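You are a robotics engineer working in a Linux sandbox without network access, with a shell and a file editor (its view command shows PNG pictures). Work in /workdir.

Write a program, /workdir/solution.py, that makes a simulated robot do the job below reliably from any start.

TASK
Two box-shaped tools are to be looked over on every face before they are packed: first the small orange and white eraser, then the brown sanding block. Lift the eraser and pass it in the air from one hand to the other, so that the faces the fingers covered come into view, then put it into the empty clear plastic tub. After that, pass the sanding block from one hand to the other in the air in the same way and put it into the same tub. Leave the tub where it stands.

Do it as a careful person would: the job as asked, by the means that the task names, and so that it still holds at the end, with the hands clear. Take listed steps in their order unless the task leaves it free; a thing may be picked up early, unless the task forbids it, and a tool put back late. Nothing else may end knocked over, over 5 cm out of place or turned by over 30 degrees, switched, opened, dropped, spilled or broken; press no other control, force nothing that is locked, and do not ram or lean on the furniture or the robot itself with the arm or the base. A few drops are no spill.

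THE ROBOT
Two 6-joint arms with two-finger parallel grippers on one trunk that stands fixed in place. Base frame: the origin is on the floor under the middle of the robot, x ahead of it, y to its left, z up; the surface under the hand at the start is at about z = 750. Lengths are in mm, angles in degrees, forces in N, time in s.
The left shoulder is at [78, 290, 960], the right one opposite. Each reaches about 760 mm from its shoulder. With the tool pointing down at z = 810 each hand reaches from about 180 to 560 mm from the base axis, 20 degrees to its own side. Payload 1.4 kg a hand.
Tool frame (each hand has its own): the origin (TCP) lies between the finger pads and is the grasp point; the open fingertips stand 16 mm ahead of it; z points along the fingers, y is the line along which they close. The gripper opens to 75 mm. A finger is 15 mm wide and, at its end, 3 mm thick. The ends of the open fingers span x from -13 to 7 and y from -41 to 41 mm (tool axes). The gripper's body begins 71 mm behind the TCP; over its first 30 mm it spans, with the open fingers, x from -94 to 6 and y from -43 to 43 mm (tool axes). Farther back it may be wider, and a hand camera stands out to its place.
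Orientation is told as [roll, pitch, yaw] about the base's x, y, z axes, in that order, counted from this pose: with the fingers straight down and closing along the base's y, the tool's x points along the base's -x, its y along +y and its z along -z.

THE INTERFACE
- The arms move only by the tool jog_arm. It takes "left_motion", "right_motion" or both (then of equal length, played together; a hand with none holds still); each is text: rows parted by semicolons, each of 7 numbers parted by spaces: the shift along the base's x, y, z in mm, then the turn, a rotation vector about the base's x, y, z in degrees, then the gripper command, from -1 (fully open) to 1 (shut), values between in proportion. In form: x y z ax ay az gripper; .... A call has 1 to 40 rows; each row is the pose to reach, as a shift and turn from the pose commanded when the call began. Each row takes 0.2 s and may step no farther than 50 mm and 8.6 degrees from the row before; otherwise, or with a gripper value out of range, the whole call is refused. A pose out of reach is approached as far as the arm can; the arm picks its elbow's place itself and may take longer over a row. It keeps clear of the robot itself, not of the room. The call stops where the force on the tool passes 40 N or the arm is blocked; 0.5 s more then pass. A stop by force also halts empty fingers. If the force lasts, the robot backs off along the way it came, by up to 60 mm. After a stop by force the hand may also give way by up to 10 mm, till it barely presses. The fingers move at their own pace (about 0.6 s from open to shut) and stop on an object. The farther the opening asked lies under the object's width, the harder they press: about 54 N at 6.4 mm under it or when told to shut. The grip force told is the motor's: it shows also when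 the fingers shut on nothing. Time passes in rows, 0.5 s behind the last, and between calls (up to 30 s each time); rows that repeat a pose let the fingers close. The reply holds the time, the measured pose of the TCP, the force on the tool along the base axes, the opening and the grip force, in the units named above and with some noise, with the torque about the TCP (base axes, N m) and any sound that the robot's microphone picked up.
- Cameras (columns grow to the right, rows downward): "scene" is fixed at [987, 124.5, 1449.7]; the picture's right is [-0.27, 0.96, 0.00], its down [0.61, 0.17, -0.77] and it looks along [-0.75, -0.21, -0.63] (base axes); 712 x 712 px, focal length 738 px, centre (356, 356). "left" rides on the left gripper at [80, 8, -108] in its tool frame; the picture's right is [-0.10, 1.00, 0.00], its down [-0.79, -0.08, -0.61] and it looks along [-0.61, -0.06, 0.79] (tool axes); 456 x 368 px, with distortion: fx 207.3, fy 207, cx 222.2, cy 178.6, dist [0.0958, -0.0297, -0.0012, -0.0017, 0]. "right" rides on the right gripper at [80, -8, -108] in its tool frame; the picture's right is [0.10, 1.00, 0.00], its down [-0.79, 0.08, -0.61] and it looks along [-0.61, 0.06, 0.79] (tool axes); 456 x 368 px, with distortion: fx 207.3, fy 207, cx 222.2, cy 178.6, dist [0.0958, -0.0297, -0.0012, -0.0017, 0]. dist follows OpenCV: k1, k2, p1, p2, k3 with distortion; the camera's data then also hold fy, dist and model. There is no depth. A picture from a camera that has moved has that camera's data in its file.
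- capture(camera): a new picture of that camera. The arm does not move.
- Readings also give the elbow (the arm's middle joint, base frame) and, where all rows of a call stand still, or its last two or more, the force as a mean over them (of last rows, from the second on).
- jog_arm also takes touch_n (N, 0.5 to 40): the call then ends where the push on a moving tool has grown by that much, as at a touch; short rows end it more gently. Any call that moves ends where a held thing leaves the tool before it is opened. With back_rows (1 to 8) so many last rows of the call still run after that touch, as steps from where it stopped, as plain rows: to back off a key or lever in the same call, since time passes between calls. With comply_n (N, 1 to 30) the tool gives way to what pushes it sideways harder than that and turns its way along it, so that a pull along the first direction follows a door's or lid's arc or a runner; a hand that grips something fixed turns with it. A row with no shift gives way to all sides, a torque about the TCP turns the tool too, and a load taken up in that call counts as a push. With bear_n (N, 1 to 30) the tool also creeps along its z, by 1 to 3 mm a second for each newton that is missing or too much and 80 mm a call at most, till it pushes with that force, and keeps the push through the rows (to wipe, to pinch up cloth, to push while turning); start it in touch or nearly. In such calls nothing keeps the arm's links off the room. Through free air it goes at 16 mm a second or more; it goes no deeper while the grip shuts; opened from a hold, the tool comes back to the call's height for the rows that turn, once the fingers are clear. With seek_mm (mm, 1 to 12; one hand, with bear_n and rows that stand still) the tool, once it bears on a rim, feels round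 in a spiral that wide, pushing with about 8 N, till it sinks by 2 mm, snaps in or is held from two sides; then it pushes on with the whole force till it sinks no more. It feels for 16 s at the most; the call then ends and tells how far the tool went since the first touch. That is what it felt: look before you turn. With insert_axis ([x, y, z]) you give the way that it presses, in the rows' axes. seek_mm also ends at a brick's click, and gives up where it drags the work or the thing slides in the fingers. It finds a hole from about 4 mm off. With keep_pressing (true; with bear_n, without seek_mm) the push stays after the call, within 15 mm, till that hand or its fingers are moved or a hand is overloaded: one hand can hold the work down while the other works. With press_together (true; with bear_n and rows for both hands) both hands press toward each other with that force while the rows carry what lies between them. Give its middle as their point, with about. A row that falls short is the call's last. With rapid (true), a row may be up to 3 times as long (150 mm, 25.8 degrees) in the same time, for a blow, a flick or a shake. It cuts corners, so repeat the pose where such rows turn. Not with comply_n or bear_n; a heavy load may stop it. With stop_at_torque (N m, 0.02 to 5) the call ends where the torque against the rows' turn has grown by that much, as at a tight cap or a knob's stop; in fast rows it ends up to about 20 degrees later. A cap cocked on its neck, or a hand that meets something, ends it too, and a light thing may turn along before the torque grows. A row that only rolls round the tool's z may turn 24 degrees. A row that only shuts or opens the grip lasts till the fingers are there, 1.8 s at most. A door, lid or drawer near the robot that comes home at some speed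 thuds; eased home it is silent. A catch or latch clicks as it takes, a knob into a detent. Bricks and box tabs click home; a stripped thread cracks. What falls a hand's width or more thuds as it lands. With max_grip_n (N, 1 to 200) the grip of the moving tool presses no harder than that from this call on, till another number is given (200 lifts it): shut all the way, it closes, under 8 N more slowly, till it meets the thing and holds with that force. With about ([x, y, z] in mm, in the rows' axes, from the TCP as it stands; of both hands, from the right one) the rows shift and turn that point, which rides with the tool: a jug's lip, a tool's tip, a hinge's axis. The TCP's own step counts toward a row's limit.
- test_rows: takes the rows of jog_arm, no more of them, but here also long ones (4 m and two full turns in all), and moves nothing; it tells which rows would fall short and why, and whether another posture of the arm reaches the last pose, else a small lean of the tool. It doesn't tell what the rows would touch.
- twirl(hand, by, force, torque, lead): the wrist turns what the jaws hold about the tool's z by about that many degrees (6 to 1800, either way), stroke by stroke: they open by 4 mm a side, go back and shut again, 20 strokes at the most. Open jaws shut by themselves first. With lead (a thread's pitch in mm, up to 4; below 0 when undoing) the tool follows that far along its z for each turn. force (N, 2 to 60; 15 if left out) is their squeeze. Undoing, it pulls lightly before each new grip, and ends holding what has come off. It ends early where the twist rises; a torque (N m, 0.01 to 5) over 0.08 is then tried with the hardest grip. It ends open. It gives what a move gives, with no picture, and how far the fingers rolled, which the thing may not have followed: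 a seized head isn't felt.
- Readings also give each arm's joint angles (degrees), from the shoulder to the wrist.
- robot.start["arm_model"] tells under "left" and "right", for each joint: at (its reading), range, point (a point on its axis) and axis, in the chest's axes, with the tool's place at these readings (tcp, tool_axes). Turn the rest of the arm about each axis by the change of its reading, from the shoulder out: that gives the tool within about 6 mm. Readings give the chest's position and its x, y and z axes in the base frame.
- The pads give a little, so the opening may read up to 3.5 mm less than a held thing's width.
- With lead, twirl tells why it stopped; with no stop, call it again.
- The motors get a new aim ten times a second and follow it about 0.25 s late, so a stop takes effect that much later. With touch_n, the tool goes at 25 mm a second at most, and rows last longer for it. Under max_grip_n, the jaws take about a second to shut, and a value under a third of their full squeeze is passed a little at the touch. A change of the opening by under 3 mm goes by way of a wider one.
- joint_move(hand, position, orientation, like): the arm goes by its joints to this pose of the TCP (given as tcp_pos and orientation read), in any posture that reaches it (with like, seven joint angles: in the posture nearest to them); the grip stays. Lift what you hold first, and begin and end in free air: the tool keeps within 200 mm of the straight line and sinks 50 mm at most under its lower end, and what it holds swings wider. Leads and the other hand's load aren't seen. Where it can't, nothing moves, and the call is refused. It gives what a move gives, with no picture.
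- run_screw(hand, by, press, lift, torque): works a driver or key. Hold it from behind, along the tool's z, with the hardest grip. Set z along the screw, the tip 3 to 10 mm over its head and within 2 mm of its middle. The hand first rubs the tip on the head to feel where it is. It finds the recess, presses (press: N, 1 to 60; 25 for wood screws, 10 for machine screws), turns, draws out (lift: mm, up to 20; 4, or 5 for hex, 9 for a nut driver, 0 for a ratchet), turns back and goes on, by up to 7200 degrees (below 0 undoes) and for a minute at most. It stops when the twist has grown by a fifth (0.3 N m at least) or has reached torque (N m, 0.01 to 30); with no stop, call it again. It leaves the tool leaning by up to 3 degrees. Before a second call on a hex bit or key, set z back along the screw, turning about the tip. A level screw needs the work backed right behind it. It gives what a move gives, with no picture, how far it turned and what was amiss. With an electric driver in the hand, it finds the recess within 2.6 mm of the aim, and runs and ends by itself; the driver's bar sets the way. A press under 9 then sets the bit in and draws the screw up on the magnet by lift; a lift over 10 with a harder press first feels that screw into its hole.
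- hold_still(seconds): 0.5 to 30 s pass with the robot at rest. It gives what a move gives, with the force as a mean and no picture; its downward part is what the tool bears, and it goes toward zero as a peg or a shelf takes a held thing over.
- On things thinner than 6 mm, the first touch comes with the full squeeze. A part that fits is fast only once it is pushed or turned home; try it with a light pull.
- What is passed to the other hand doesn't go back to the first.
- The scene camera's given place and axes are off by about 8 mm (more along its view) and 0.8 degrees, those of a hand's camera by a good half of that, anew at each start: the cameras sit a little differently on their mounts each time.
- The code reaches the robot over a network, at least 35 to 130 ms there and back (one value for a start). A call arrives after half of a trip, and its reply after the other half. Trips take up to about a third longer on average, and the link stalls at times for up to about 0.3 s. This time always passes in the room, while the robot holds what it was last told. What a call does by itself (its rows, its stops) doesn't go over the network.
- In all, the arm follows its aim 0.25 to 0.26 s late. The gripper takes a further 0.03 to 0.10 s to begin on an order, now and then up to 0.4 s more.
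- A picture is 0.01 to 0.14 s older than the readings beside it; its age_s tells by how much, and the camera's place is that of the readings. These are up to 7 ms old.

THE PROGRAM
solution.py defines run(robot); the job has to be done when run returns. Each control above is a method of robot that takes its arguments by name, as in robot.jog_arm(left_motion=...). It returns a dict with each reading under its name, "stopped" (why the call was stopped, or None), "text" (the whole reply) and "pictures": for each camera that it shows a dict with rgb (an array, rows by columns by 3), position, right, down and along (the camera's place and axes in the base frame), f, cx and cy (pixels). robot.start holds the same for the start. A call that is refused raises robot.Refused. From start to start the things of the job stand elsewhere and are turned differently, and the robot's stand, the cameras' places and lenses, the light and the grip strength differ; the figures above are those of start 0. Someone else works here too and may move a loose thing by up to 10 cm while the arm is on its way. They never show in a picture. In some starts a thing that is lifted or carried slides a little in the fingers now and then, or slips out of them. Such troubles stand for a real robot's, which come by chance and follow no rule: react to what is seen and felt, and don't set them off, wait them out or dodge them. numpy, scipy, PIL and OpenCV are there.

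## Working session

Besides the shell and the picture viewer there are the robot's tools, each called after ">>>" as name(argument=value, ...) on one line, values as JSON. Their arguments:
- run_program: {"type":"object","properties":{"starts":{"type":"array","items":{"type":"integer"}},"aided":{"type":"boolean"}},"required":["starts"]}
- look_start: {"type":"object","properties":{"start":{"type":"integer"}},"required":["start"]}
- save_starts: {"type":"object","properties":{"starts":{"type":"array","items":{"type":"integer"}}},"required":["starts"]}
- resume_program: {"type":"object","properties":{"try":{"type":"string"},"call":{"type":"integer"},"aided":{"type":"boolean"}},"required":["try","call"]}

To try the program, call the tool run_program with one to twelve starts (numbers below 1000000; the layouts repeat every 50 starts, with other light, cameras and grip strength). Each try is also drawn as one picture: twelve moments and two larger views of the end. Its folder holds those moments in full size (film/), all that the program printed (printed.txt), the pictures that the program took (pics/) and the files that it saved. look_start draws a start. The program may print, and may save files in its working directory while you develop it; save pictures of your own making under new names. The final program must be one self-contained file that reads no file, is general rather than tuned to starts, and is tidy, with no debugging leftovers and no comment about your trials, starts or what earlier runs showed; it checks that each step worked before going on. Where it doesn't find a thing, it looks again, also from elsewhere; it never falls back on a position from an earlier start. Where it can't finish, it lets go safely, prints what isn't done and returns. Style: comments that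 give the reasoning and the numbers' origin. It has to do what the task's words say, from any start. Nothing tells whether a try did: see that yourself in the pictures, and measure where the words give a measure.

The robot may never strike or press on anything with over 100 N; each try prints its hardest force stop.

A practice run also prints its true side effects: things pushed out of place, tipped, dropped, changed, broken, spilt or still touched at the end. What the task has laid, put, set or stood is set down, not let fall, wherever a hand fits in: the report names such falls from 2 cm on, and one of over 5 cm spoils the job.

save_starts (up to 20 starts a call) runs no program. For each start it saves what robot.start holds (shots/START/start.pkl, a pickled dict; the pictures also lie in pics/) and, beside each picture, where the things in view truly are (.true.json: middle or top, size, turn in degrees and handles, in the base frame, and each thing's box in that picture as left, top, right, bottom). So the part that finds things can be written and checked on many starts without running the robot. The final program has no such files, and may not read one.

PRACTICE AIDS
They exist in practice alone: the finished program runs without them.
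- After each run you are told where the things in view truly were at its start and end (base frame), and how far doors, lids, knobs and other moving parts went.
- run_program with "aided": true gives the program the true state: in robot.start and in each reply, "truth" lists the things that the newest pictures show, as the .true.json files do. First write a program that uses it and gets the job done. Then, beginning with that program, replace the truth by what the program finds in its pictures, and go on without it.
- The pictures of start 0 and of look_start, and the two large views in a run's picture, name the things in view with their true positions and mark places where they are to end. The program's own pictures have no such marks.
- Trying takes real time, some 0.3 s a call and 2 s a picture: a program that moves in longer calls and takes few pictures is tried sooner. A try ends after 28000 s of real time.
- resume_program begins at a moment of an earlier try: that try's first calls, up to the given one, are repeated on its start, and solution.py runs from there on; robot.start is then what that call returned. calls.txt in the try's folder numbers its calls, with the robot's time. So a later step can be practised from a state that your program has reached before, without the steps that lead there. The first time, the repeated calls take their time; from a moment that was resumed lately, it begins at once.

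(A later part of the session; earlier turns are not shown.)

```bash
cd /workdir; sed -n 278,330p src/b_vision.py; cat src/c_arm.py src/c_plan.py
```

```text
    """Prior: the thing lies level, with the same side up as the guess and its origin at this height."""
    index, up = upper_side(guess)
    sign = up @ guess[:3, index]
    # The description gives the scene camera's error as 8 mm and 0.8 degrees, a hand's as some
    # mm and 2 to 6 degrees.
    pivot, slack = (view.camera[:3, 3], (8, 1 * DEG)) if view.pivot is None else (view.pivot, (8, 4 * DEG))

    def prior(p):
        normal = sign * p[:3, index]
        rise = (pivot - p[:3, 3]) @ normal - (pivot[2] - height)
        return np.array([rise / slack[0], normal[0] / slack[1], normal[1] / slack[1]])
    return prior


# ---------------------------------------------------------------- models

def beyond(excess):
    """Signed distance from a box or rectangle, given how far a point is beyond each pair of sides."""
    return np.sqrt((np.maximum(excess, 0) ** 2).sum(-1)) + np.minimum(excess.max(-1), 0)


class Fingers:
    def __init__(self, side, opening):
        self.shape = Outline()
        for finger, outer, edge in FINGER_EDGES:
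            sign = finger * SIDE[side]
            points = (np.array(edge) + (0, opening / 2, 0)) * (1, sign, 1)
            for start, end in zip(points, points[1:]):
                self.shape.add(start, end, -20 * outer * sign * Y, DARK, STEP, 2.5)

    def outline(self, eye):
        return self.shape


class Box:
    """A box with rounded edges, made of coloured stretches along its length.

    A stretch is (from x, to x, colour, what its low and high end look like): "face" for an end
    face in the same colour, "edge" where the colour just stops, None where no edge is sought."""

    def __init__(self, name, size, rounding, stretches):
        self.name, self.size, self.rounding, self.stretches = name, np.array(size, float), rounding, stretches
        self.corners = corners(-self.size / 2, self.size / 2)
        grid = np.array(list(itertools.product(*(np.linspace(-s / 2, s / 2, n)
                                                 for s, n in zip(self.size, (7, 3, 3))))))
        self.points = grid[np.isclose(np.abs(grid), self.size / 2).any(1)]

    def distance(self, local):
        """How far points, given in the box's axes, are from it; below zero inside."""
        return beyond(np.abs(local) - self.size / 2)

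    def outline(self, eye):
        shape = Outline()


# ---------------------------------------------------------------- the arms' geometry

class Arm:
    """Joint angles from tool poses and back, for one pose or a stack, by the robot's arm model."""
    JOINTS = [0, 1, 3, 4, 5, 6]       # the third of the seven readings is no joint

    def __init__(self, start, side):
        model = start["arm_model"][side]
        chest = pose(true_axes(np.array(start["chest axes"]).T), start["chest position"])
        self.at = np.array(model["at"])[self.JOINTS] * DEG
        self.low, self.high = np.array(model["range"])[self.JOINTS].T * DEG
        self.points = p = carry(chest, np.array(model["point"])[self.JOINTS])
        self.axes = a = unit(np.array(model["axis"])[self.JOINTS] @ chest[:3, :3].T)
        self.home = chest @ pose(true_axes(np.array(model["tool_axes"]).T), model["tcp"])
        self.wrist = p[5] + a[5] * ((p[4] - p[5]) @ a[5])      # where the last two axes meet
        self.upper, self.fore = p[2] - p[1], p[3] - p[2]
        self.bend = angle_about(a[1], self.upper, self.fore)
        # With the elbow within some 20 degrees of straight, the hand strays from its reading
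        # by centimetres for seconds after each move, so that counts as the joint's limit.
        self.straight = self.at[2] - self.bend
        self.low[2] = self.straight + 22 * DEG

    def swing(self, joint, angle):
        point = self.points[joint]
        return pose(place=point) @ turned(self.axes[joint], angle) @ pose(place=-point)

    def tool(self, joints):
        result = self.home
        for joint in reversed(range(6)):
            result = self.swing(joint, joints[..., joint] - self.at[joint]) @ result
        return result

    def joints(self, tool):
        """The elbow-up posture.  The first joint turns the arm's plane through the wrist; the
        next three are parallel and pitch the hand in that plane; the last two make up the rest."""
        p, a = self.points, self.axes
        motion = tool @ inverse(self.home)
        slew = angle_about(a[0], self.wrist - p[0], carry(motion, self.wrist[None])[..., 0, :] - p[0])
        motion = self.swing(0, -slew) @ motion
        pitch = angle_about(a[1], a[5], motion[..., :3, :3] @ a[5])
        rest = turned(a[1], -pitch) @ motion
        tilt = angle_about(a[4], a[5], rest[..., :3, :3] @ a[5])
        roll = angle_about(a[5], a[4], (turned(a[4], -tilt) @ rest)[..., :3, :3] @ a[4])
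        span = (carry(motion, self.wrist[None])[..., 0, :] - p[1]
                - turned(a[1], pitch)[..., :3, :3] @ (self.wrist - p[3]))
        upper, fore = np.linalg.norm(self.upper), np.linalg.norm(self.fore)
        cosine = ((span ** 2).sum(-1) - upper ** 2 - fore ** 2) / (2 * upper * fore)
        # Beyond reach the bend goes on below zero, so that a search can tell how far beyond.
        elbow = np.arccos(np.clip(cosine, -1, 1)) - np.maximum(cosine - 1, 0) - self.bend
        shoulder = angle_about(a[1], self.upper + turned(a[1], elbow)[..., :3, :3] @ self.fore, span)
        changes = np.stack([slew, shoulder, elbow, pitch - shoulder - elbow, tilt, roll], -1)
        return (self.at + changes + np.pi) % (2 * np.pi) - np.pi

    def margin(self, tool):
        """Degrees that the tightest joint has to spare at this pose."""
        joints = self.joints(tool)
        return np.minimum(joints - self.low, self.high - joints).min(-1) / DEG

    def strain(self, joints):
        """Two measures that grow as the elbow and the wrist come near to straight."""
        angles = np.stack([joints[..., 2] - self.straight, joints[..., 4]], -1)
        return 1 / np.maximum(np.sin(angles), 0.25)

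    def raised(self, joints, rise):
        """The posture with the hand higher by about rise, lifted from the shoulder so that the elbow stays bent."""
        lift = np.array([0, 1, 0, -1, 0, 0]) * DEG
        gain = (self.tool(joints + lift) - self.tool(joints))[..., 2, 3]
        return np.clip(joints + (rise / gain)[..., None] * lift, -np.inf, np.maximum(self.high, joints))


# ---------------------------------------------------------------- planning

# Each plan is the cheapest of many candidates.  A cost grows with the square of what a
# candidate lacks of a comfortable margin; small costs on top prefer an upright tool.
SPARE = 14.0                          # degrees that each joint should have left
ROOM = 12.0                           # mm that the hand should keep from things
MOST_LEAN, MOST_PITCH = 26 * DEG, 35 * DEG
# A hand may truly be 15 mm lower than it reads, and sags by as much again on a long way.
TRAVEL_Z = TABLE_Z + Tub.HEIGHT + 40
HOVER = TRAVEL_Z - TABLE_Z            # how far above its goal a hand begins to close in


def search(cost, bounds):
    """The parameters of least cost within these bounds; cost takes a stack of parameter sets."""
    return differential_evolution(lambda tries: cost(tries.T), bounds, popsize=20, maxiter=60, seed=0,
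                                  vectorized=True, updating="deferred", polish=False).x


def lack(value, wanted):
    return np.maximum(wanted - value, 0) ** 2


def turning_cost(tools, now):
    """Keeps a plan that is made again from close by from turning the hand round for a slight gain."""
    return 0 if now is None else 4 * (3 - (tools[:, :3, :3] * now[:3, :3]).sum((1, 2)))


def leaning(pitch, roll):
    """A turn about the tool's y, which leaves the pads' planes as they are, then about its x."""
    return turned(X, roll) @ turned(Y, pitch)


def reaching_to(tool, points, depth):
    """The tool poses, moved along their parent's z till the foremost of these points is at depth."""
    return shifted(z=depth - carry(tool, points)[..., 2].max(-1)) @ tool


def way_up(tool, slant):
    """The way out, per mm of height: straight up (slant 0), along the fingers (1) or between."""
    way = -tool[:, :3, 2] * slant[:, None] + Z * (1 - slant[:, None])
    return way / np.maximum(way[:, 2:], 0.3)


def lengthwise(held):
    """The turn by right angles that names a held box's axes like the tool's own: y across the
    pads and x along the box toward its free end, which gravity can only turn toward the tool's z."""
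    along = held[:3, 0] * np.sign(held[:3, 0] @ (X + Z))
    return squaring(held, frame(along, np.cross(along, Y)))


def in_tub(tub, at):
    return bool(TUB.distance(carry(inverse(tub), at[None, :3, 3]) * (1, 1, 0), inside=True)[0] > 0)


def room_among(points, things, inside):
    """Least distance of each set of points from the tub and the boxes in things: {model: pose}."""
    room = np.full(points.shape[:-2], np.inf)
    for model, at in things.items():
        local = carry(inverse(at), points)
        room = np.minimum(room, (TUB.distance(local, inside) if model is TUB else model.distance(local)).min(-1))
    return room


class Grasp:
    """How a hand takes a lying box: by its two sides, near one end.

    The other end is then on the camera's side, where the fingers' edges are straight and
    leave most room for the second hand.  tool and way are in the box's axes."""

    def __init__(self, arm, box, at, others, now=None):
        self.arm, self.at, self.others, self.now = arm, at, others, now
        index, up = upper_side(at)
        self.upright = squaring(at, frame(at[:3, 0 if index else 1], -up))
        self.length, self.width, self.height = np.abs(self.upright[:3, :3].T) @ box.size
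        self.inside = in_tub(others[TUB], at)
        self.opening = min(self.width + (14 if self.inside else 24), FULL_OPENING)
        self.points = gripper_points(self.opening)
        # The tips stop short of the table: by 1 mm at a thin box, as they need all its height.
        self.depth = min(self.height - min(self.height / 12, 4), 28)
        bounds = [(-1, 1), (-MOST_PITCH, MOST_PITCH), (-MOST_LEAN, MOST_LEAN), (0, 1), (0, self.length / 2)]
        choice = search(lambda tries: self.judge(tries)[0], bounds)
        self.choice = choice #dev
        self.cost, self.spare, self.room, self.tool, self.way = (value[0] for value in self.judge(choice[None]))
        self.possible = index != 0 and self.spare > 3 and self.room > 2

    def judge(self, tries):
        flip, pitch, roll, slant, inset = tries.T
        # The pads cover about the outer third, unless something is in the way there.
        from_end = 13 + (self.length - 62) / 3 + inset
        lean = shifted(x=from_end - self.length / 2) @ leaning(pitch, roll)
        # Leaning sideways, the tool is shifted so that the tips still straddle the box evenly.
        lean = shifted(y=-lean[:, 1, 2] * (FINGER_TIP - self.depth / 2)) @ lean
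        tool = self.upright @ turned(Z, np.pi * (flip > 0)) @ reaching_to(
            lean, self.points[:8], self.depth - self.height / 2)
        world = self.at @ tool
        way = way_up(world, slant)
        path = np.array([pose(place=rise * way) @ world for rise in (0, 15, 35, HOVER)])
        spare = self.arm.margin(path[[0, -1]]).min(0)
        room = room_among(carry(path[:3], self.points), self.others, self.inside).min(0)
        cost = (lack(spare, SPARE) + 2 * lack(room, ROOM) + 0.02 * lack(spare, 30) + (1 - slant) ** 2
                + 10 * inset + (pitch / (8 * DEG)) ** 2 + (roll / (3 * DEG)) ** 2 + turning_cost(world, self.now))
        return cost, spare, room, tool, way @ self.at[:3, :3]


def second_grip(size, offset, pitch):
    """Tool pose of the second hand in a box's axes, if those are named as the tool's own.

    The tool stands back from the middle by offset.  Its tips reach over the middle of the
    pads' faces but stop 3 mm short of the far side, on which the box is to be stood."""
    tool = shifted(x=-offset) @ turned(Y, pitch)
    return reaching_to(tool, gripper_points(0)[:8], min(size[2] - 3, 38) - size[2] / 2)


class Placing:
    """Where a hand sets a box down, and along which way it goes in and out.

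    thing, way and the pose reserved for the block are in the axes of the site: the tub, or a
    spot on the table.  Far parts can only be reached with a leaning tool.  Before the pass the
    grip is still open to choice (held is None), and is pitched so that the box stays level."""

    def __init__(self, arm, box, site, things, held=None, now=None, reserved=None,
                 floor=Tub.FLOOR, along=(-55, 55), across=(-40, 40)):
        self.arm, self.box, self.site, self.things = arm, box, site, things
        self.held, self.now, self.reserved, self.floor = held, now, reserved, floor
        self.inside, self.aside = site is things[TUB], 0 in across
        self.square = turned(X, 90 * DEG) if held is None else lengthwise(held)
        self.size = np.abs(self.square[:3, :3].T) @ box.size
        self.opening = min(self.size[1] + 12, 70)
        self.points = gripper_points(self.opening)
        lean = (-MOST_LEAN, MOST_LEAN)
        choice = search(lambda tries: self.judge(tries)[0], [along, across, (-np.pi, np.pi), lean, lean, lean, (0, 1)])
        self.pitch = choice[3]
        self.choice = choice #dev
        self.cost, self.spare, self.room, self.thing, self.way = (value[0] for value in self.judge(choice[None]))
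        self.possible = self.spare > 3 and self.room > 2

    def judge(self, tries):
        along, across, turn, pitch, tilt, roll, slant = tries.T
        if self.held is None:
            grip = self.square @ second_grip(self.size, self.size[0] / 4, pitch)
        else:
            grip, pitch = inverse(self.held), 0
        thing = shifted(along, across) @ turned(Z, turn) @ pose(DOWN) @ leaning(tilt, roll) @ inverse(self.square)
        lowest = np.minimum(carry(thing, self.box.corners)[..., 2].min(-1),
                            carry(thing @ grip, self.points[:8])[..., 2].min(-1))
        thing = shifted(z=self.floor - lowest) @ thing
        tool = self.site @ thing @ grip
        way = way_up(tool, slant)
        rises = np.array([pose(place=rise * way) for rise in (0, 20, 45, 70, HOVER)])
        spare = self.arm.margin(rises[[0, -1]] @ tool).min(0)
        points = np.concatenate([carry(rises[:4] @ tool, self.points),
                                 carry(rises[:4] @ self.site @ thing, self.box.points)], -2)
        room = room_among(points, self.things, self.inside).min(0)
        # A box that is let go while tilted by more than some 20 degrees would topple.
        cost = (lack(spare, SPARE) + 2 * lack(room, ROOM) + 0.02 * lack(spare, 30) + (1 - slant) ** 2
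                + (pitch / (10 * DEG)) ** 2 + (tilt / (3 * DEG)) ** 2 + (roll / (4 * DEG)) ** 2
                + turning_cost(tool, self.now))
        if self.reserved is not None:
            cost += lack(room_among(carry(thing, self.box.points), {BLOCK: self.reserved}, True), 24) / 2
        if self.aside:
            cost += lack(np.abs(across), 22) / 10
        return cost, spare, room, thing, way @ self.site[:3, :3]


def shared_placing(arms, tub):
    """The eraser's placing that leaves the block, which the other arm brings, a good place too."""
    plans = []
    for across in ((-40, 0), (0, 40)):
        block = Placing(arms[1], BLOCK, tub, {TUB: tub}, across=across)
        eraser = Placing(arms[0], ERASER, tub, {TUB: tub}, reserved=block.thing)
        plans.append((block.cost + eraser.cost, eraser))
        eraser.block = block #dev
    return min(plans, key=lambda plan: plan[0])[1]


class Passing:
    """How the second hand takes a box from the first, and where in the air they meet.

    The second hand comes from the side, at right angles to the first and with its straight
    edges facing the first one's, and closes on the two faces that the first does not cover."""
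    STAND_OFF, RETREAT = 75.0, 70.0    # mm that the hands are back along their z, before and after

    def __init__(self, giver, taker, box, pitch):
        self.giver, self.taker = giver, taker
        held = giver.held
        square = lengthwise(held) @ pose(frame(-X, SIDE[giver.side] * Y))
        self.size = size = np.abs(square[:3, :3].T) @ box.size
        self.opening = min(size[1] + 26, FULL_OPENING)
        self.release = min(size[2] + 20, FULL_OPENING)
        # As near the middle as leaves room between the hands; if none does, with less pitch.
        offsets = np.arange(size[0] / 6, size[0] / 2 - 9)
        for share in (1, 0.5, 0):
            grips = square @ second_grip(size, offsets, np.full(len(offsets), pitch * share))
            rooms = self.between(held @ grips)
            choice = np.argmin(2 * lack(rooms, ROOM + 2) + 4 * np.arange(len(offsets)))
            self.grip, self.room = grips[choice], rooms[choice]
            if self.room > ROOM - 4:
                break
        # Around this pose both arms have most to spare: the first hand points forward on the
        # second one's side, and the second hand's camera looks down on the box.
        self.usual = pose(frame((0, -0.6 * SIDE[giver.side], -0.8), X), (490, -200 * SIDE[giver.side], 950))
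        choice = search(lambda tries: self.judge(tries)[0], [(-60, 60), (-80, 80), (-30, 50)] + 3 * [(-0.5, 0.5)])
        self.cost, self.spare, self.tool = (value[0] for value in self.judge(choice[None]))
        self.choice = choice #dev
        self.possible = self.spare > 3 and self.room > ROOM / 2

    def between(self, takers):
        """Least room between the hands as one comes and the other goes; takers in the giver's axes."""
        backs = [shifted(z=-back) for back in (0, 15, 30)]
        ways = np.array([takers @ back for back in backs] + [inverse(back) @ takers for back in backs])
        return np.minimum(
            gripper_distance(carry(ways, gripper_points(self.opening, 4)), self.release).min((0, -1)),
            gripper_distance(carry(inverse(ways), gripper_points(self.release, 4)), self.opening).min((0, -1)))

    def judge(self, tries):
        shift, turn = tries[:, :3], tries[:, 3:]
        giver = pose(rot(turn) @ self.usual[:3, :3], self.usual[:3, 3] + shift)
        taker = giver @ self.giver.held @ self.grip
        spare, low = np.inf, np.inf
        for hand, tool, back in ((self.giver, giver, self.RETREAT), (self.taker, taker, self.STAND_OFF)):
            ends = np.array([tool, tool @ shifted(z=-back)])
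            spare = np.minimum(spare, hand.arm.margin(ends).min(0))
            low = np.minimum(low, carry(ends, gripper_points(FULL_OPENING, 30))[..., 2].min((0, -1)))
        cost = lack(spare, 28) / 4 + lack(low, TRAVEL_Z) + ((shift / 25) ** 2 + (turn / (6 * DEG)) ** 2).sum(1)
        return cost, spare, giver
```

```bash
cd /workdir; cat src/d_hand.py
```

```text
# ---------------------------------------------------------------- moving a hand

# How far each joint's command can change before friction lets the joint follow (either way
# from the middle), from the difference between commanded and read angles.
PLAY = np.array([0.2, 0.7, 0.35, 0.2, 0.3, 0.2]) * DEG
ROW_TURN, MOST_ROWS = 6.5 * DEG, 40   # under the interface's 8.6 degrees a row; its rows a call
ROW_STRAIN = 0.06                     # a third of the change at which a stretched arm begins to stray
BRISK, GENTLE = 35.0, 8.0             # mm a row: in free air, and close to things


def line(a, b):
    """Closely spaced poses on the straight way from a to b."""
    shift, turn = difference(a, b)
    share = np.linspace(0, 1, 10 + int(np.linalg.norm(shift) + np.linalg.norm(turn) / DEG))[:, None]
    return pose(rot(share * turn) @ a[:3, :3], a[:3, 3] + share * shift)


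def camera_pose(picture):
    axes = np.column_stack([picture["right"], picture["down"], picture["along"]])
    return pose(true_axes(axes), picture["position"])


class Hand:
    """One arm with its gripper and camera.  All its poses are as the robot reads them."""

    def __init__(self, robot, side, readings):
        self.robot, self.side, self.readings = robot, side, readings
        self.arm = Arm(robot.start, side)
        self.grip = -1.0
        self.slack = np.zeros(6)          # where each joint's command stands within its play
        self.box, self.held = None, None  # what it holds, and that box's pose in tool axes
        self.last_look = None             # the newest picture of what it holds
        self.way_out = None               # while it is among things: the pose to go back to
        picture = robot.start["pictures"][side]
        self.given_mount = inverse(self.tool) @ camera_pose(picture)
        quality, mount = fit_mount(picture, self.given_mount, side, self.opening)
        self.mount = mount if quality > SEEN else self.given_mount
        note(side, 'mount', quality) #dev

    @property
    def tool(self):
        axes = Rotation.from_euler("xyz", self.readings[self.side + "_orientation"], degrees=True)
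        return pose(axes.as_matrix() @ DOWN, self.readings[self.side + "_tcp_pos"])

    @property
    def opening(self):
        return self.readings[self.side + "_opening"]

    def jog(self, rows):
        text = ";".join(" ".join("%.2f" % value for value in (*row, self.grip)) for row in rows)
        try:
            self.readings.update(self.robot.jog_arm(**{self.side + "_motion": text}))
        except self.robot.Refused as refusal:
            raise Trouble("a move of the %s hand was refused: %s" % (self.side, refusal))
        if self.readings["stopped"]:
            self.slack = np.zeros(6)
            raise Trouble("the %s hand was stopped: %s" % (self.side, self.readings["stopped"]))

    def set_opening(self, opening):
        grip = 1 - 2 * opening / FULL_OPENING
        if grip != self.grip:
            self.grip = grip
            self.jog(np.zeros((2, 6)))

    def grips(self, box, held):
        """Whether the shut fingers stand on the box, sitting so; the pads give by up to 3.5 mm."""
        width = np.abs(held[1, :3]).round() @ box.size
        return self.grip == 1 and width - 5 < self.opening < width + 3

    def take(self, box, at):
        """Shut the fingers on a box that is seen at this pose."""
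        held, opening = centred(inverse(self.tool) @ at), self.opening
        self.set_opening(0)
        note('closed', self.side, self.opening, held[:3, 3]) #dev
        if not self.grips(box, held):
            self.set_opening(opening)
            raise Trouble("the %s hand did not get the %s" % (self.side, box.name))
        self.box, self.held, self.last_look = box, held, None
        self.look()

    def holds(self):
        """Whether the box that the hand took is still in it."""
        if self.box and not self.grips(self.box, self.held):
            self.box = None
        return self.box is not None

    def let_go(self, opening):
        self.box = None
        self.set_opening(opening)

    def follow(self, path, pace):
        """Run along closely spaced poses, the first of which is where the hand is."""
        shifts = np.linalg.norm(np.diff(path[:, :3, 3], axis=0), axis=1)
        turns = np.linalg.norm(rotvec(inverse(path[:-1]) @ path[1:]), axis=1)
        strains = np.abs(np.diff(self.arm.strain(self.arm.joints(path)), axis=0)).max(1)
        effort = np.append(0, np.cumsum(np.max([shifts / pace, turns / ROW_TURN, strains / ROW_STRAIN], 0)))
        marks = np.linspace(0, effort[-1], 2 + int(effort[-1]))[1:-1]
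        poses = path[[0, *np.searchsorted(effort, marks), -1]]
        before = self.arm.joints(self.tool)
        for first in range(0, len(poses) - 1, MOST_ROWS):
            rows = [difference(poses[first], p) for p in poses[first + 1:first + 1 + MOST_ROWS]]
            self.jog([(*shift, *turn / DEG) for shift, turn in rows])
        # A joint that moved was dragged along, so its command leads by the whole play.
        asked = self.arm.joints(path[-1]) - self.arm.joints(path[0])
        moved = self.arm.joints(self.tool) - before
        self.slack = np.where(np.abs(moved) > 0.25 * PLAY, np.sign(moved) * PLAY,
                              np.clip(self.slack + asked - moved, -PLAY, PLAY))

    def go(self, goal, pace=GENTLE, within=2.0, tries=3):
        """Go straight to a pose, and correct till the reading is within so many mm and degrees.

        Returns False if the hand stays behind, as when it rests on something."""
        if self.arm.margin(goal) < -3:
            raise Trouble("the %s hand cannot reach where it should go" % self.side)
        wanted = self.arm.joints(goal)
        for _ in range(tries):
            way = apart(self.tool, goal)
            if way < within:
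                break
            # Each joint is told to go beyond by the play that it has to take up.
            error = wanted - self.arm.joints(self.tool)
            beyond = np.where(np.abs(error) > 0.05 * DEG, np.sign(error) * PLAY - self.slack, 0)
            path = line(self.tool, self.arm.tool(wanted + beyond))
            self.follow(path, pace)
            note('    go', way, apart(self.tool, goal)) #dev
            if apart(self.tool, goal) > max(0.8 * way, 3.5):
                # Further corrections would only press harder, so this one is taken back.
                self.follow(path[::-1], pace)
                return False
        return True

    def travel(self, goal):
        """Go a long way by turning all joints evenly, raised wherever that would lead too low."""
        if apart(self.tool, goal) < 15:
            return
        start, end = self.arm.joints(self.tool), self.arm.joints(goal)
        joints = np.linspace(start, end, 10 + int(4 * np.abs(end - start).max() / DEG))
        points, height = gripper_points(FULL_OPENING, 30), TRAVEL_Z
        if self.box:
            # A load that slides may swing down by half its length, so the way arches by that.
            points = np.vstack([points, carry(self.held, self.box.corners)])
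            places = self.arm.tool(joints)[:, :2, 3]
            from_ends = np.linalg.norm(places[:, None] - places[[0, -1]], axis=-1).min(1)
            height = height + np.minimum(from_ends / 2, self.box.size[0] / 2)
        for _ in range(2):
            lowest = carry(self.arm.tool(joints), points)[..., 2].min(1)
            joints = self.arm.raised(joints, np.maximum(height - lowest, 0))
        path = self.arm.tool(joints)
        self.follow(np.concatenate([line(self.tool, path[0]), path, line(path[-1], goal)]), BRISK)
        note(self.side, 'travel off', *difference(self.tool, goal), 'margin', self.arm.margin(path).min()) #dev

    def withdraw(self):
        """Go back out from among things."""
        if self.way_out is not None:
            self.follow(line(self.tool, self.way_out), 2 * GENTLE)
            self.way_out = None

    def park(self):
        """Out to the side, clear of the other arm and of the scene camera's view; a load stays over the table."""
        x, pitch = (420, 20 * DEG) if self.box else (300, 0)
        self.travel(pose(rot(-pitch * Y) @ DOWN, (x, 460 * SIDE[self.side], 980)))

    def look(self, aloft=False):
        """A new picture from the hand's camera, with the hand's own parts and its load masked."""
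        picture = self.robot.capture(camera=self.side)["pictures"][self.side]
        tool = camera_pose(picture) @ inverse(self.given_mount)
        view = View(picture, tool @ self.mount)
        view.pivot, view.aloft = tool[:3, 3], aloft or self.box is not None
        view.hidden = view.cover([carry(tool, piece) for piece in gripper_pieces(self.opening)], 3)
        view.picture = picture #dev
        if self.box:
            self.check_load(view, tool)
            self.last_look = view
            view.hidden |= view.cover([carry(tool @ self.held, self.box.corners)], 4)
        return view

    def check_load(self, view, tool):
        """Make sure that the box is still held, and that it sits as it did."""
        box, before = self.box, self.held
        if not self.holds():
            raise Trouble("the %s hand has lost the %s" % (self.side, box.name))
        if self.last_look is None or looks_the_same(view, self.last_look, box, tool @ before):
            show(view, 'same', box, tool @ self.held, 1, extra=(tool, before)) #dev
            return
        quality, self.held = refit_held(view, tool, box, before)
        show(view, 'load', box, tool @ self.held, quality, extra=(tool, before)) #dev
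        note('load', self.side, quality, self.held[:3, 3], rotvec(self.held @ lengthwise(self.held)) / DEG, 'op', self.opening) #dev
        if apart(before, self.held) > 5:
            raise Slid("the %s has shifted in the %s hand" % (box.name, self.side))


class Watch:
    """A thing at rest as one hand's camera sees it, while that hand closes in on it.

    The hand's errors of reading go into the pose that it sees, so they cancel when the hand is
    steered by that pose.  Goals are tool poses in the thing's own axes."""

    def __init__(self, hand, model, at, in_front=None):
        self.hand, self.model, self.at, self.in_front = hand, model, at, in_front
        self.first_axes = at[:3, :3]
        self.up = upper_side(at)[1] @ at[:3, :3] if in_front is None else None

    def look(self, least=SEEN):
        # One picture tells a box's turn only roughly; tied to the first look's, it cannot creep.
        prior = near(pose(self.first_axes, self.at[:3, 3]), 5, 2 * DEG)
        view = self.hand.look(aloft=self.in_front is not None)
        quality, at = track(view, self.model, self.at, prior, 8, self.in_front)
        show(view, 'watch', self.model, at, quality, self.in_front, extra=(self.at, self.first_axes)) #dev
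        note('watch', self.model.name, quality, difference(self.at, at)[0], difference(self.at, at)[1] / DEG) #dev
        if quality < least:
            raise Trouble("the %s is not where the %s hand last saw it" % (self.model.name, self.hand.side))
        if quality > SEEN:
            self.at = at

    def advance(self, goal, **options):
        """Move to a goal.  A standing thing that seems tilted shows by how much the hand's own tilt
        is misread; the shift is turned back by that, so that the hand goes truly down and not askew."""
        shift, turn = difference(self.hand.tool, self.at @ goal)
        if self.up is not None:
            shift = rot(turn_onto(self.at[:3, :3] @ self.up, Z)) @ shift
        return self.hand.go(nudged(self.hand.tool, shift, turn), **options)

    def steer(self, goal, looks, within=3.0, least=SEEN):
        """Move and look in turn till the hand is seen to be at the goal, within so many mm and degrees."""
        free = self.advance(goal)
        for _ in range(looks):
            self.look(least)
            note('  steer', difference(self.hand.tool, self.at @ goal)[0], difference(self.hand.tool, self.at @ goal)[1] / DEG) #dev
            # A hand that rests on something only a little short of its goal is there.
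            if apart(self.hand.tool, self.at @ goal) < (within if free else 2 * within):
                return
            if not free:
                raise Trouble("the %s hand is held up on its way to the %s" % (self.hand.side, self.model.name))
            free = self.advance(goal)

    def way_out(self, way):
        """The pose above the hand's present one, along a way that is given in the thing's axes."""
        level = rot(turn_onto(self.at[:3, :3] @ self.up, Z)) @ self.at[:3, :3]
        return nudged(self.hand.tool, HOVER * level @ way)
```

```bash
cd /workdir; cat src/e_job.py; cat dev/spy.py dev/logs.py dev/vw.py dev/tr.py
```

```text
# ---------------------------------------------------------------- the job

ATTEMPTS = 12                         # for each box; a slide, a slip or a moved thing costs one
# Where a hand looks down from if the scene camera misses something: x, and y on its own side.
# Together these pictures cover what the arms can reach.
LOOKOUTS = ((340, 330), (440, 330), (440, 110), (340, 110))


def levelled(view, model, at, floor=TABLE_Z):
    """A fitted pose set level and moved along the line of sight till the thing is on the floor."""
    index, up = upper_side(at)
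    height = floor + (0 if model is TUB else model.size[index] / 2)
    return pose(rot(turn_onto(up, Z)) @ at[:3, :3], view.on_level(view.pixels(at[:3, 3]), height))


def same_way_round(tub, before):
    """The tub looks the same after half a turn; this is the one of its two poses that is nearer before."""
    return tub if tub[:3, 0] @ before[:3, 0] > 0 else tub @ turned(Z, np.pi)


def bottom(box, at):
    return carry(at, box.corners)[:, 2].min()


class Job:
    def __init__(self, robot):
        self.robot, self.readings = robot, dict(robot.start)
        self.hands = {side: Hand(robot, side, self.readings) for side in SIDE}
        self.things = {}                  # where the tub and the boxes that are still to be fetched lie
        self.stale = True                 # whether they have to be found anew
        self.owner = {}                   # the hand that last held each box
        self.passed = set()               # the boxes that have gone from hand to hand
        self.released = set()             # those that were let go in the tub
        self.packed = {}                  # those that were then seen there, with their poses in the tub's axes
        self.ruled_out = []               # where a hand, looking from close by, did not find the present box
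        self.intent = None                # the placing in view of which the present box is passed

    def partner(self, hand):
        return self.hands[OTHER[hand.side]]

    # ------------------------------------------------------------ looking

    def views(self):
        """Pictures of the table: the scene camera's and, as long as more are wanted, the free hands'."""
        for hand in self.hands.values():
            hand.park()
        picture = self.robot.capture(camera="scene")["pictures"]["scene"]
        view = View(picture, camera_pose(picture))
        view.picture = picture #dev
        yield view
        for hand in self.hands.values():
            if not hand.box:
                hand.set_opening(FULL_OPENING)
                for x, y in LOOKOUTS:
                    hand.travel(pose(DOWN, (x, y * SIDE[hand.side], TRAVEL_Z + 40)))
                    yield hand.look()
                hand.park()

    def survey(self, wanted):
        """Find the wanted things anew, and on the way any other box that the hands must keep clear of."""
        held = [hand.box for hand in self.hands.values()]
        models = [model for model in (TUB, BLOCK, ERASER) if model not in held and model not in self.packed]
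        best, things = dict.fromkeys(models, (SEEN + SURE) / 2), {}
        for view in self.views():
            if view.pivot is None:
                board = find_board(view, shifted(650, 0, TABLE_Z), 150, 700)
                note('board', None if board is None else board[:3, 3]) #dev
                things.update({} if board is None else {BOARD: board})
            for model in (model for model in models if best[model] < SURE):
                quality, at = find_tub(view) if model is TUB else find_box(view, model, self.ruled_out)
                show(view, 'survey', model, at, quality) #dev
                note('survey', model.name, quality, None if at is None else (levelled(view, model, at)[:3, 3], upper_side(at)[0])) #dev
                if quality > best[model]:
                    best[model], things[model] = quality, levelled(view, model, at)
                    if model is ERASER and BLOCK in things:
                        # Seen against the block's top, it must have fallen onto the block.
                        on_top = levelled(view, model, at, 2 * things[BLOCK][2, 3] - TABLE_Z)
                        if room_among(on_top[None, :3, 3], {BLOCK: things[BLOCK]}, False) < on_top[2, 3] - bottom(model, on_top) + 1:
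                            things[model] = on_top
            if all(best[model] >= SURE for model in wanted):
                break
        for model in wanted:
            if model not in things:
                self.ruled_out = []
                raise Trouble("the %s was not found" % model.name)
        things[TUB] = same_way_round(things[TUB], self.things.get(TUB, things[TUB]))
        self.things, self.stale = things, False

    def in_tub_things(self, tub):
        return {TUB: tub, **{box: tub @ at for box, at in self.packed.items()}}

    # ------------------------------------------------------------ the steps

    def choose_grasp(self, box, others):
        """The hand that gets at a box best; a box that has slipped goes back to the same hand if it can."""
        plans = [(hand, Grasp(hand.arm, box, self.things[box], others)) for hand in self.hands.values()]
        note('grasps', [(h.side, round(g.cost, 1), round(g.spare), round(g.room)) for h, g in plans]) #dev
        plans = [(hand, grasp) for hand, grasp in plans if grasp.possible]
        return min(plans, key=lambda plan: (plan[0] is not self.owner.get(box), plan[1].cost), default=None)

    def others(self, box):
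        """What a hand must keep clear of at a box: all but the box itself and what it lies on."""
        level = bottom(box, self.things[box])
        things = {**self.things, **self.in_tub_things(self.things[TUB])}
        return {model: at for model, at in things.items()
                if model in (TUB, BOARD) or (model is not box and at[2, 3] > level)}

    def pick(self, box, hand, grasp):
        """Take a lying box and lift it."""
        at, others = self.things[box], grasp.others
        self.partner(hand).park()
        hand.set_opening(grasp.opening)
        hand.travel(at @ pose(place=HOVER * grasp.way) @ grasp.tool)

        view = hand.look()
        quality, seen = refind_box(view, box, at, bottom(box, at))
        show(view, 'hover', box, seen, quality, extra=at) #dev
        note('hover', quality, difference(at, seen)[0], difference(at, seen)[1] / DEG) #dev
        if quality < SEEN:
            self.ruled_out.append(at)
            raise Trouble("the %s is not where it was seen" % box.name)
        # The things near by seem to be off as the box does; tub and board are looked at if they show.
        error = seen @ squaring(seen, at[:3, :3]) @ inverse(at)
        others = {model: error @ p for model, p in others.items()}
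        if BOARD in others:
            board = find_board(view, others[BOARD] @ shifted(y=at[1, 3]), 40, 200)
            note('nearboard', None if board is None else (inverse(others[BOARD]) @ board)[:3, 3]) #dev
            others[BOARD] = others[BOARD] if board is None else board
        if grasp.room < 3 * ROOM:
            quality, tub = track(view, TUB, others[TUB], near(others[TUB], 8, 4 * DEG), 15)
            show(view, 'neartub', TUB, tub, quality) #dev
            note('neartub', quality, difference(others[TUB], tub)[0]) #dev
            if quality > SURE:
                others[TUB] = tub
        grasp = Grasp(hand.arm, box, seen, others, hand.tool)
        note('grasp', hand.side, grasp.cost, grasp.spare, grasp.room, grasp.choice[1:3] / DEG, grasp.choice[3:]) #dev
        if not grasp.possible:
            raise Trouble("the %s hand cannot get at the %s" % (hand.side, box.name))
        above, entry = (pose(place=rise * grasp.way) @ grasp.tool for rise in (HOVER, grasp.depth + 10))
        hand.set_opening(grasp.opening)
        hand.travel(seen @ above)

        watch = Watch(hand, box, seen)
        hand.way_out = hand.tool
        if grasp.room < 2 * ROOM:
            watch.steer(pose(place=80 * grasp.way) @ grasp.tool, 2)
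        watch.steer(entry, 3)
        watch.steer(grasp.tool, 2)
        hand.take(box, watch.at)
        if hand is not self.owner.get(box):
            self.passed.discard(box)
        self.released.discard(box)
        self.owner[box], self.ruled_out = hand, []
        hand.way_out = watch.way_out(grasp.way)
        hand.withdraw()

    def pass_over(self, box, giver):
        """Hold a box out in the air and have the other hand take it."""
        taker = self.partner(giver)
        giver.look()
        passing = Passing(giver, taker, box, self.intent.pitch)
        note('passing', passing.cost, passing.spare, passing.room, passing.choice, 'pitch', self.intent.pitch / DEG, inverse(passing.grip)[:3, 3]) #dev
        if not passing.possible:
            self.put_aside(giver)
            raise Trouble("the %s could not be passed as it was held" % box.name)
        taker.park()
        giver.travel(passing.tool)
        giver.look()
        taker.set_opening(passing.opening)
        taker.travel(giver.tool @ giver.held @ passing.grip @ shifted(z=-passing.STAND_OFF))

        # Both hands' errors of reading add up, so the first look has to search widely.
        guess, view = giver.tool @ giver.held, taker.look(aloft=True)
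        in_front = [carry(inverse(giver.held), piece) for piece in gripper_pieces(giver.opening)]
        quality, seen = track(view, box, guess, near(guess, 12, 6 * DEG), 25, in_front)
        show(view, 'pass', box, seen, quality, in_front, extra=guess) #dev
        note('pass', quality, difference(guess, seen)[0], difference(guess, seen)[1] / DEG) #dev
        if quality < SEEN:
            raise Trouble("the %s hand does not see the %s" % (taker.side, box.name))
        watch = Watch(taker, box, seen, in_front)
        taker.way_out = taker.tool
        watch.steer(passing.grip @ shifted(z=-min(passing.size[2], 38) - 10), 3)
        # Between four fingers little of the box shows, so a poor last look is not held against it.
        watch.steer(passing.grip, 1, least=SEEN / 2)
        self.robot.capture(camera="scene") #dev
        taker.take(box, watch.at)
        taker.way_out = None
        giver.way_out = giver.tool @ shifted(z=-passing.RETREAT)
        self.owner[box] = taker
        self.passed.add(box)
        giver.let_go(passing.release)
        giver.withdraw()

    def plan_placing(self, hand, tub, now=None):
        """A place on the tub's floor or, where what lies there leaves none, on top of that."""
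        reserved = self.intent.reserved if hand.box is ERASER else None
        placing = Placing(hand.arm, hand.box, tub, self.in_tub_things(tub), hand.held, now, reserved)
        if placing.room < ROOM / 2 and self.packed:
            top = max(carry(at, box.corners)[:, 2].max() for box, at in self.packed.items())
            on_top = Placing(hand.arm, hand.box, tub, {TUB: tub}, hand.held, now, floor=top)
            placing = min(placing, on_top, key=lambda plan: plan.cost)
        note('placing', placing.cost, placing.spare, placing.room, placing.choice[:2], placing.choice[2:6] / DEG, placing.choice[6], 'floor', placing.floor) #dev
        if not placing.possible:
            box = hand.box
            self.put_aside(hand)
            raise Trouble("the %s did not fit into the tub as it was held" % box.name)
        return placing

    def set_down(self, box, hand):
        """Stand a box in the tub, let go, and see that it stays there."""
        self.partner(hand).park()
        hand.look()
        tub = self.things[TUB]
        placing = self.plan_placing(hand, tub)

        def over(rise):
            return pose(place=rise * placing.way) @ placing.thing @ inverse(hand.held)

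        hand.travel(tub @ over(HOVER))
        view = hand.look()
        quality, seen = best_of([find_tub(view), track(view, TUB, tub, resting(view, tub, TABLE_Z), 30)])
        show(view, 'tub', TUB, seen, quality, extra=tub) #dev
        note('tub', quality, difference(tub, seen)[0], difference(tub, same_way_round(seen, tub))[1] / DEG) #dev
        if quality < SURE:
            raise Trouble("the tub is not where it was seen")
        seen = same_way_round(seen, tub)
        placing = self.plan_placing(hand, seen, hand.tool)
        hand.travel(seen @ over(HOVER))

        watch = Watch(hand, TUB, seen)
        hand.way_out = hand.tool
        watch.steer(over(TUB.HEIGHT - placing.floor + 20), 3, within=4)
        watch.steer(over(25), 1)
        # The arm is so soft that aiming 3 mm into the floor only makes sure of a light touch.
        watch.advance(over(-3), tries=1)
        hand.way_out = watch.way_out(placing.way)
        hand.let_go(placing.opening)
        self.released.add(box)
        hand.withdraw()

        view = hand.look()
        quality, tub = track(view, TUB, watch.at, near(watch.at, 8, 3 * DEG), 15)
        guess = tub @ placing.thing
        found, at = refind_box(view, box, guess, bottom(box, guess))
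        show(view, 'after', box, at, found, extra=guess) #dev
        note('after', quality, found, (inverse(tub) @ at)[:3, 3], placing.thing[:3, 3], upper_side(at)[0]) #dev
        if min(quality, found) < SEEN or not in_tub(tub, at):
            raise Trouble("the %s is not seen where it was set down" % box.name)
        self.packed[box] = inverse(tub) @ at

    def put_aside(self, hand):
        """Set what a hand holds on a free spot of the table, in the middle of that arm's reach."""
        site = shifted(480, 230 * SIDE[hand.side], TABLE_Z)
        things = {model: at for model, at in self.things.items() if model is not hand.box}
        placing = Placing(hand.arm, hand.box, site, things, hand.held, floor=0, along=(-30, 30), across=(-140, 140))
        note('aside', placing.cost, placing.spare, placing.room, placing.choice[:2], placing.choice[2:6] / DEG) #dev
        above, down = (site @ pose(place=rise * placing.way) @ placing.thing @ inverse(hand.held) for rise in (HOVER, -5))
        self.partner(hand).park()
        hand.travel(above)
        hand.way_out = hand.tool
        hand.go(down, tries=1)
        hand.let_go(placing.opening)
        hand.withdraw()

    # ------------------------------------------------------------ trying till it is done

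    def attempt(self, box):
        """Go on with a box from wherever it now is."""
        holding = any(hand.holds() for hand in self.hands.values())
        if self.stale or not holding:
            self.survey([TUB] if holding else [TUB, box])
        tub = self.things[TUB]
        if not holding:
            plan = self.choose_grasp(box, self.others(box))
            # One that slipped into the tub is taken up and set down properly, if a hand fits in.
            if box in self.passed and in_tub(tub, self.things[box]) and (
                    box in self.released or not plan or plan[0] is not self.owner[box]):
                self.packed[box] = inverse(tub) @ self.things[box]
                return
            if not plan:
                raise Trouble("no hand can get at the %s" % box.name)
            arms = (self.partner(plan[0]).arm, plan[0].arm)
            self.intent = (shared_placing(arms, tub) if box is ERASER
                           else Placing(arms[0], box, tub, self.in_tub_things(tub)))
            self.pick(box, *plan)
        if box not in self.passed:
            self.pass_over(box, self.owner[box])
        self.set_down(box, self.owner[box])

    def back_off(self):
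        """After a trouble: let things come to rest and bring the hands out into free air."""
        self.readings.update(self.robot.hold_still(seconds=1))
        for hand in self.hands.values():
            if not hand.holds() and hand.grip == 1:
                hand.let_go(min(hand.opening + 20, FULL_OPENING))
            hand.withdraw()

    def deliver(self, box):
        """Whether the box could be passed and packed."""
        for tried in range(ATTEMPTS):
            try:
                if tried:
                    self.back_off()
                self.attempt(box)
                return True
            except Trouble as trouble:
                print("%s%s." % (str(trouble)[0].upper(), str(trouble)[1:]))
                note('TROUBLE', trouble) #dev
                self.stale |= not isinstance(trouble, Slid)
        return False

    def finish(self):
        """Put down whatever is still held and take both hands away."""
        for _ in range(3):
            try:
                self.back_off()
                for hand in self.hands.values():
                    if hand.holds():
                        self.put_aside(hand)
                for hand in self.hands.values():
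                    hand.park()
                return
            except Trouble as trouble:
                print("While clearing away, %s." % trouble)


def run(robot):
    job = Job(robot)
    for box in (ERASER, BLOCK):
        if not job.deliver(box):
            break
    job.finish()
    for box in (ERASER, BLOCK):
        if box in job.packed:
            print("Done: the %s was passed from hand to hand and is in the tub." % box.name)
        else:
            print("Not done: the %s is not %s the tub." % (box.name, "in" if box in job.passed else "passed and not in"))


# ---- development only
import pickle as _pickle, traceback as _tb, time as _time
LOG = []
class _Spy:
    def __init__(s, robot): s._r = robot; s.start = robot.start; s.Refused = robot.Refused; LOG.append(('start', {}, robot.start))
    def __getattr__(s, name):
        def call(**k):
            r = getattr(s._r, name)(**k); LOG.append((name, k, r)); return r
        return call
NOTES = []
def note(*a):
    with np.printoptions(precision=1, suppress=True, linewidth=200):
        NOTES.append('[%d] ' % (len(LOG) - 1) + ' '.join('%.2f' % x if isinstance(x, (float, np.floating)) else str(x) for x in a))
def keep(tag, **k): LOG.append((tag, k, {}))
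_run = run
def run(robot):
    try: _run(_Spy(robot))
    except Exception: print(_tb.format_exc())
    finally:
        _pickle.dump(LOG, open('log.pkl', 'wb')); open('notes.txt', 'w').write('\n'.join(NOTES) + '\n')
SHOWN = []
def show(view, tag, model, at, quality, in_front=None, extra=None):
    im = cv2.resize((255 * (view.picture['rgb'][..., ::-1] / 255.) ** 0.7).astype(np.uint8), None, fx=2, fy=2, interpolation=cv2.INTER_CUBIC)
    if at is not None:
        t = Traced(view, model, at, in_front)
        if len(t.points):
            for p, k, st in zip(t.pixels, t.kind, t.edges(view, 1.5)[1]):
                cv2.circle(im, tuple(np.rint(p * 2 + .5).astype(int)), 1, (255, 255, 0) if k == CREASE else (0, 255, 0) if st > .5 else (0, 0, 255), -1)
    cv2.putText(im, '%d %s %s %.2f' % (len(LOG) - 1, tag, model.name, quality), (8, 28), 0, 0.9, (0, 255, 255), 2)
    cv2.imwrite('v%03d_%03d_%s.jpg' % (len(SHOWN), len(LOG) - 1, tag), im); SHOWN.append(1)
    keep_fit.append((len(LOG) - 1, tag, model.name, at, quality, in_front, view.camera, view.pivot, np.packbits(view.hidden), extra))
keep_fit = []
_run2 = run
def run(robot):
    try: _run2(robot)
    finally: _pickle.dump(keep_fit, open('fits.pkl', 'wb'))
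exec(open('/workdir/dev/lib.py').read().replace("exec(compile(open(f).read(),f,'exec'))","exec(compile(''.join(l if not l.rstrip().endswith('#dev') else '\\n' for l in open(f)),f,'exec'))"))
def load(run):
    d=glob.glob('/workdir/runs/%s'%run)[0]
    return pickle.load(open(d+'/log.pkl','rb')), pickle.load(open(d+'/fits.pkl','rb'))
def view_of(log,fit):
    n,tag,name,at,q,front,cam,pivot,hidden=fit[:9]
    pic=list(log[n][2]['pictures'].values())[0] if 'camera' not in log[n][1] else log[n][2]['pictures'][log[n][1]['camera']]
    v=View(pic,cam); v.pivot=pivot; v.hidden=np.unpackbits(hidden)[:v.hidden.size].reshape(v.hidden.shape); v.picture=pic
    return v
MODELS={m.name:m for m in (TUB,ERASER,BLOCK)}
import sys,glob,cv2,numpy as np,re
# vw.py run from to [cols] [scale]: montage of the annotated views between these call numbers
d='/workdir/runs/'+sys.argv[1]; a,b=int(sys.argv[2]),int(sys.argv[3]); cols=int(sys.argv[4]) if len(sys.argv)>4 else 4; sc=float(sys.argv[5]) if len(sys.argv)>5 else .5
tags=sys.argv[6].split(',') if len(sys.argv)>6 else None
fs=[f for f in sorted(glob.glob(d+'/v*.jpg')) if a<=int(f.split('_')[-2])<=b and (not tags or f.split('_')[-1][:-4] in tags)]
ims=[cv2.resize(cv2.imread(f),(int(912*sc),int(736*sc)),interpolation=cv2.INTER_AREA) for f in fs]
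while len(ims)%cols: ims.append(ims[0]*0)
cv2.imwrite('/workdir/dev/a.jpg',np.vstack([np.hstack(ims[i:i+cols]) for i in range(0,len(ims),cols)]))
exec(open('/workdir/dev/logs.py').read())
# tr.py run name from to: the true pose of a thing at each call
log,fits=load(sys.argv[1]); name=sys.argv[2]
for n,(c,a,r) in enumerate(log):
    if not int(sys.argv[3])<=n<=int(sys.argv[4]): continue
    t=[t for t in r.get('truth',[]) if name in t['name']]
    txt=[l for l in r.get('text','').split('\n') if not l.startswith(('left','right','chest','t:'))]
    print(n,c,list(a)[0] if c!='capture' and a else a,r.get('t'),[(x['centre'],x['yaw'],x['tilt'],x['foot_top_z']) for x in t],*[(r.get(s+'_tcp_pos'),r.get(s+'_opening'),r.get(s+'_gripper_force')) for s in SIDE if s+'_motion' in a],r.get('stopped') or '',*txt)
```

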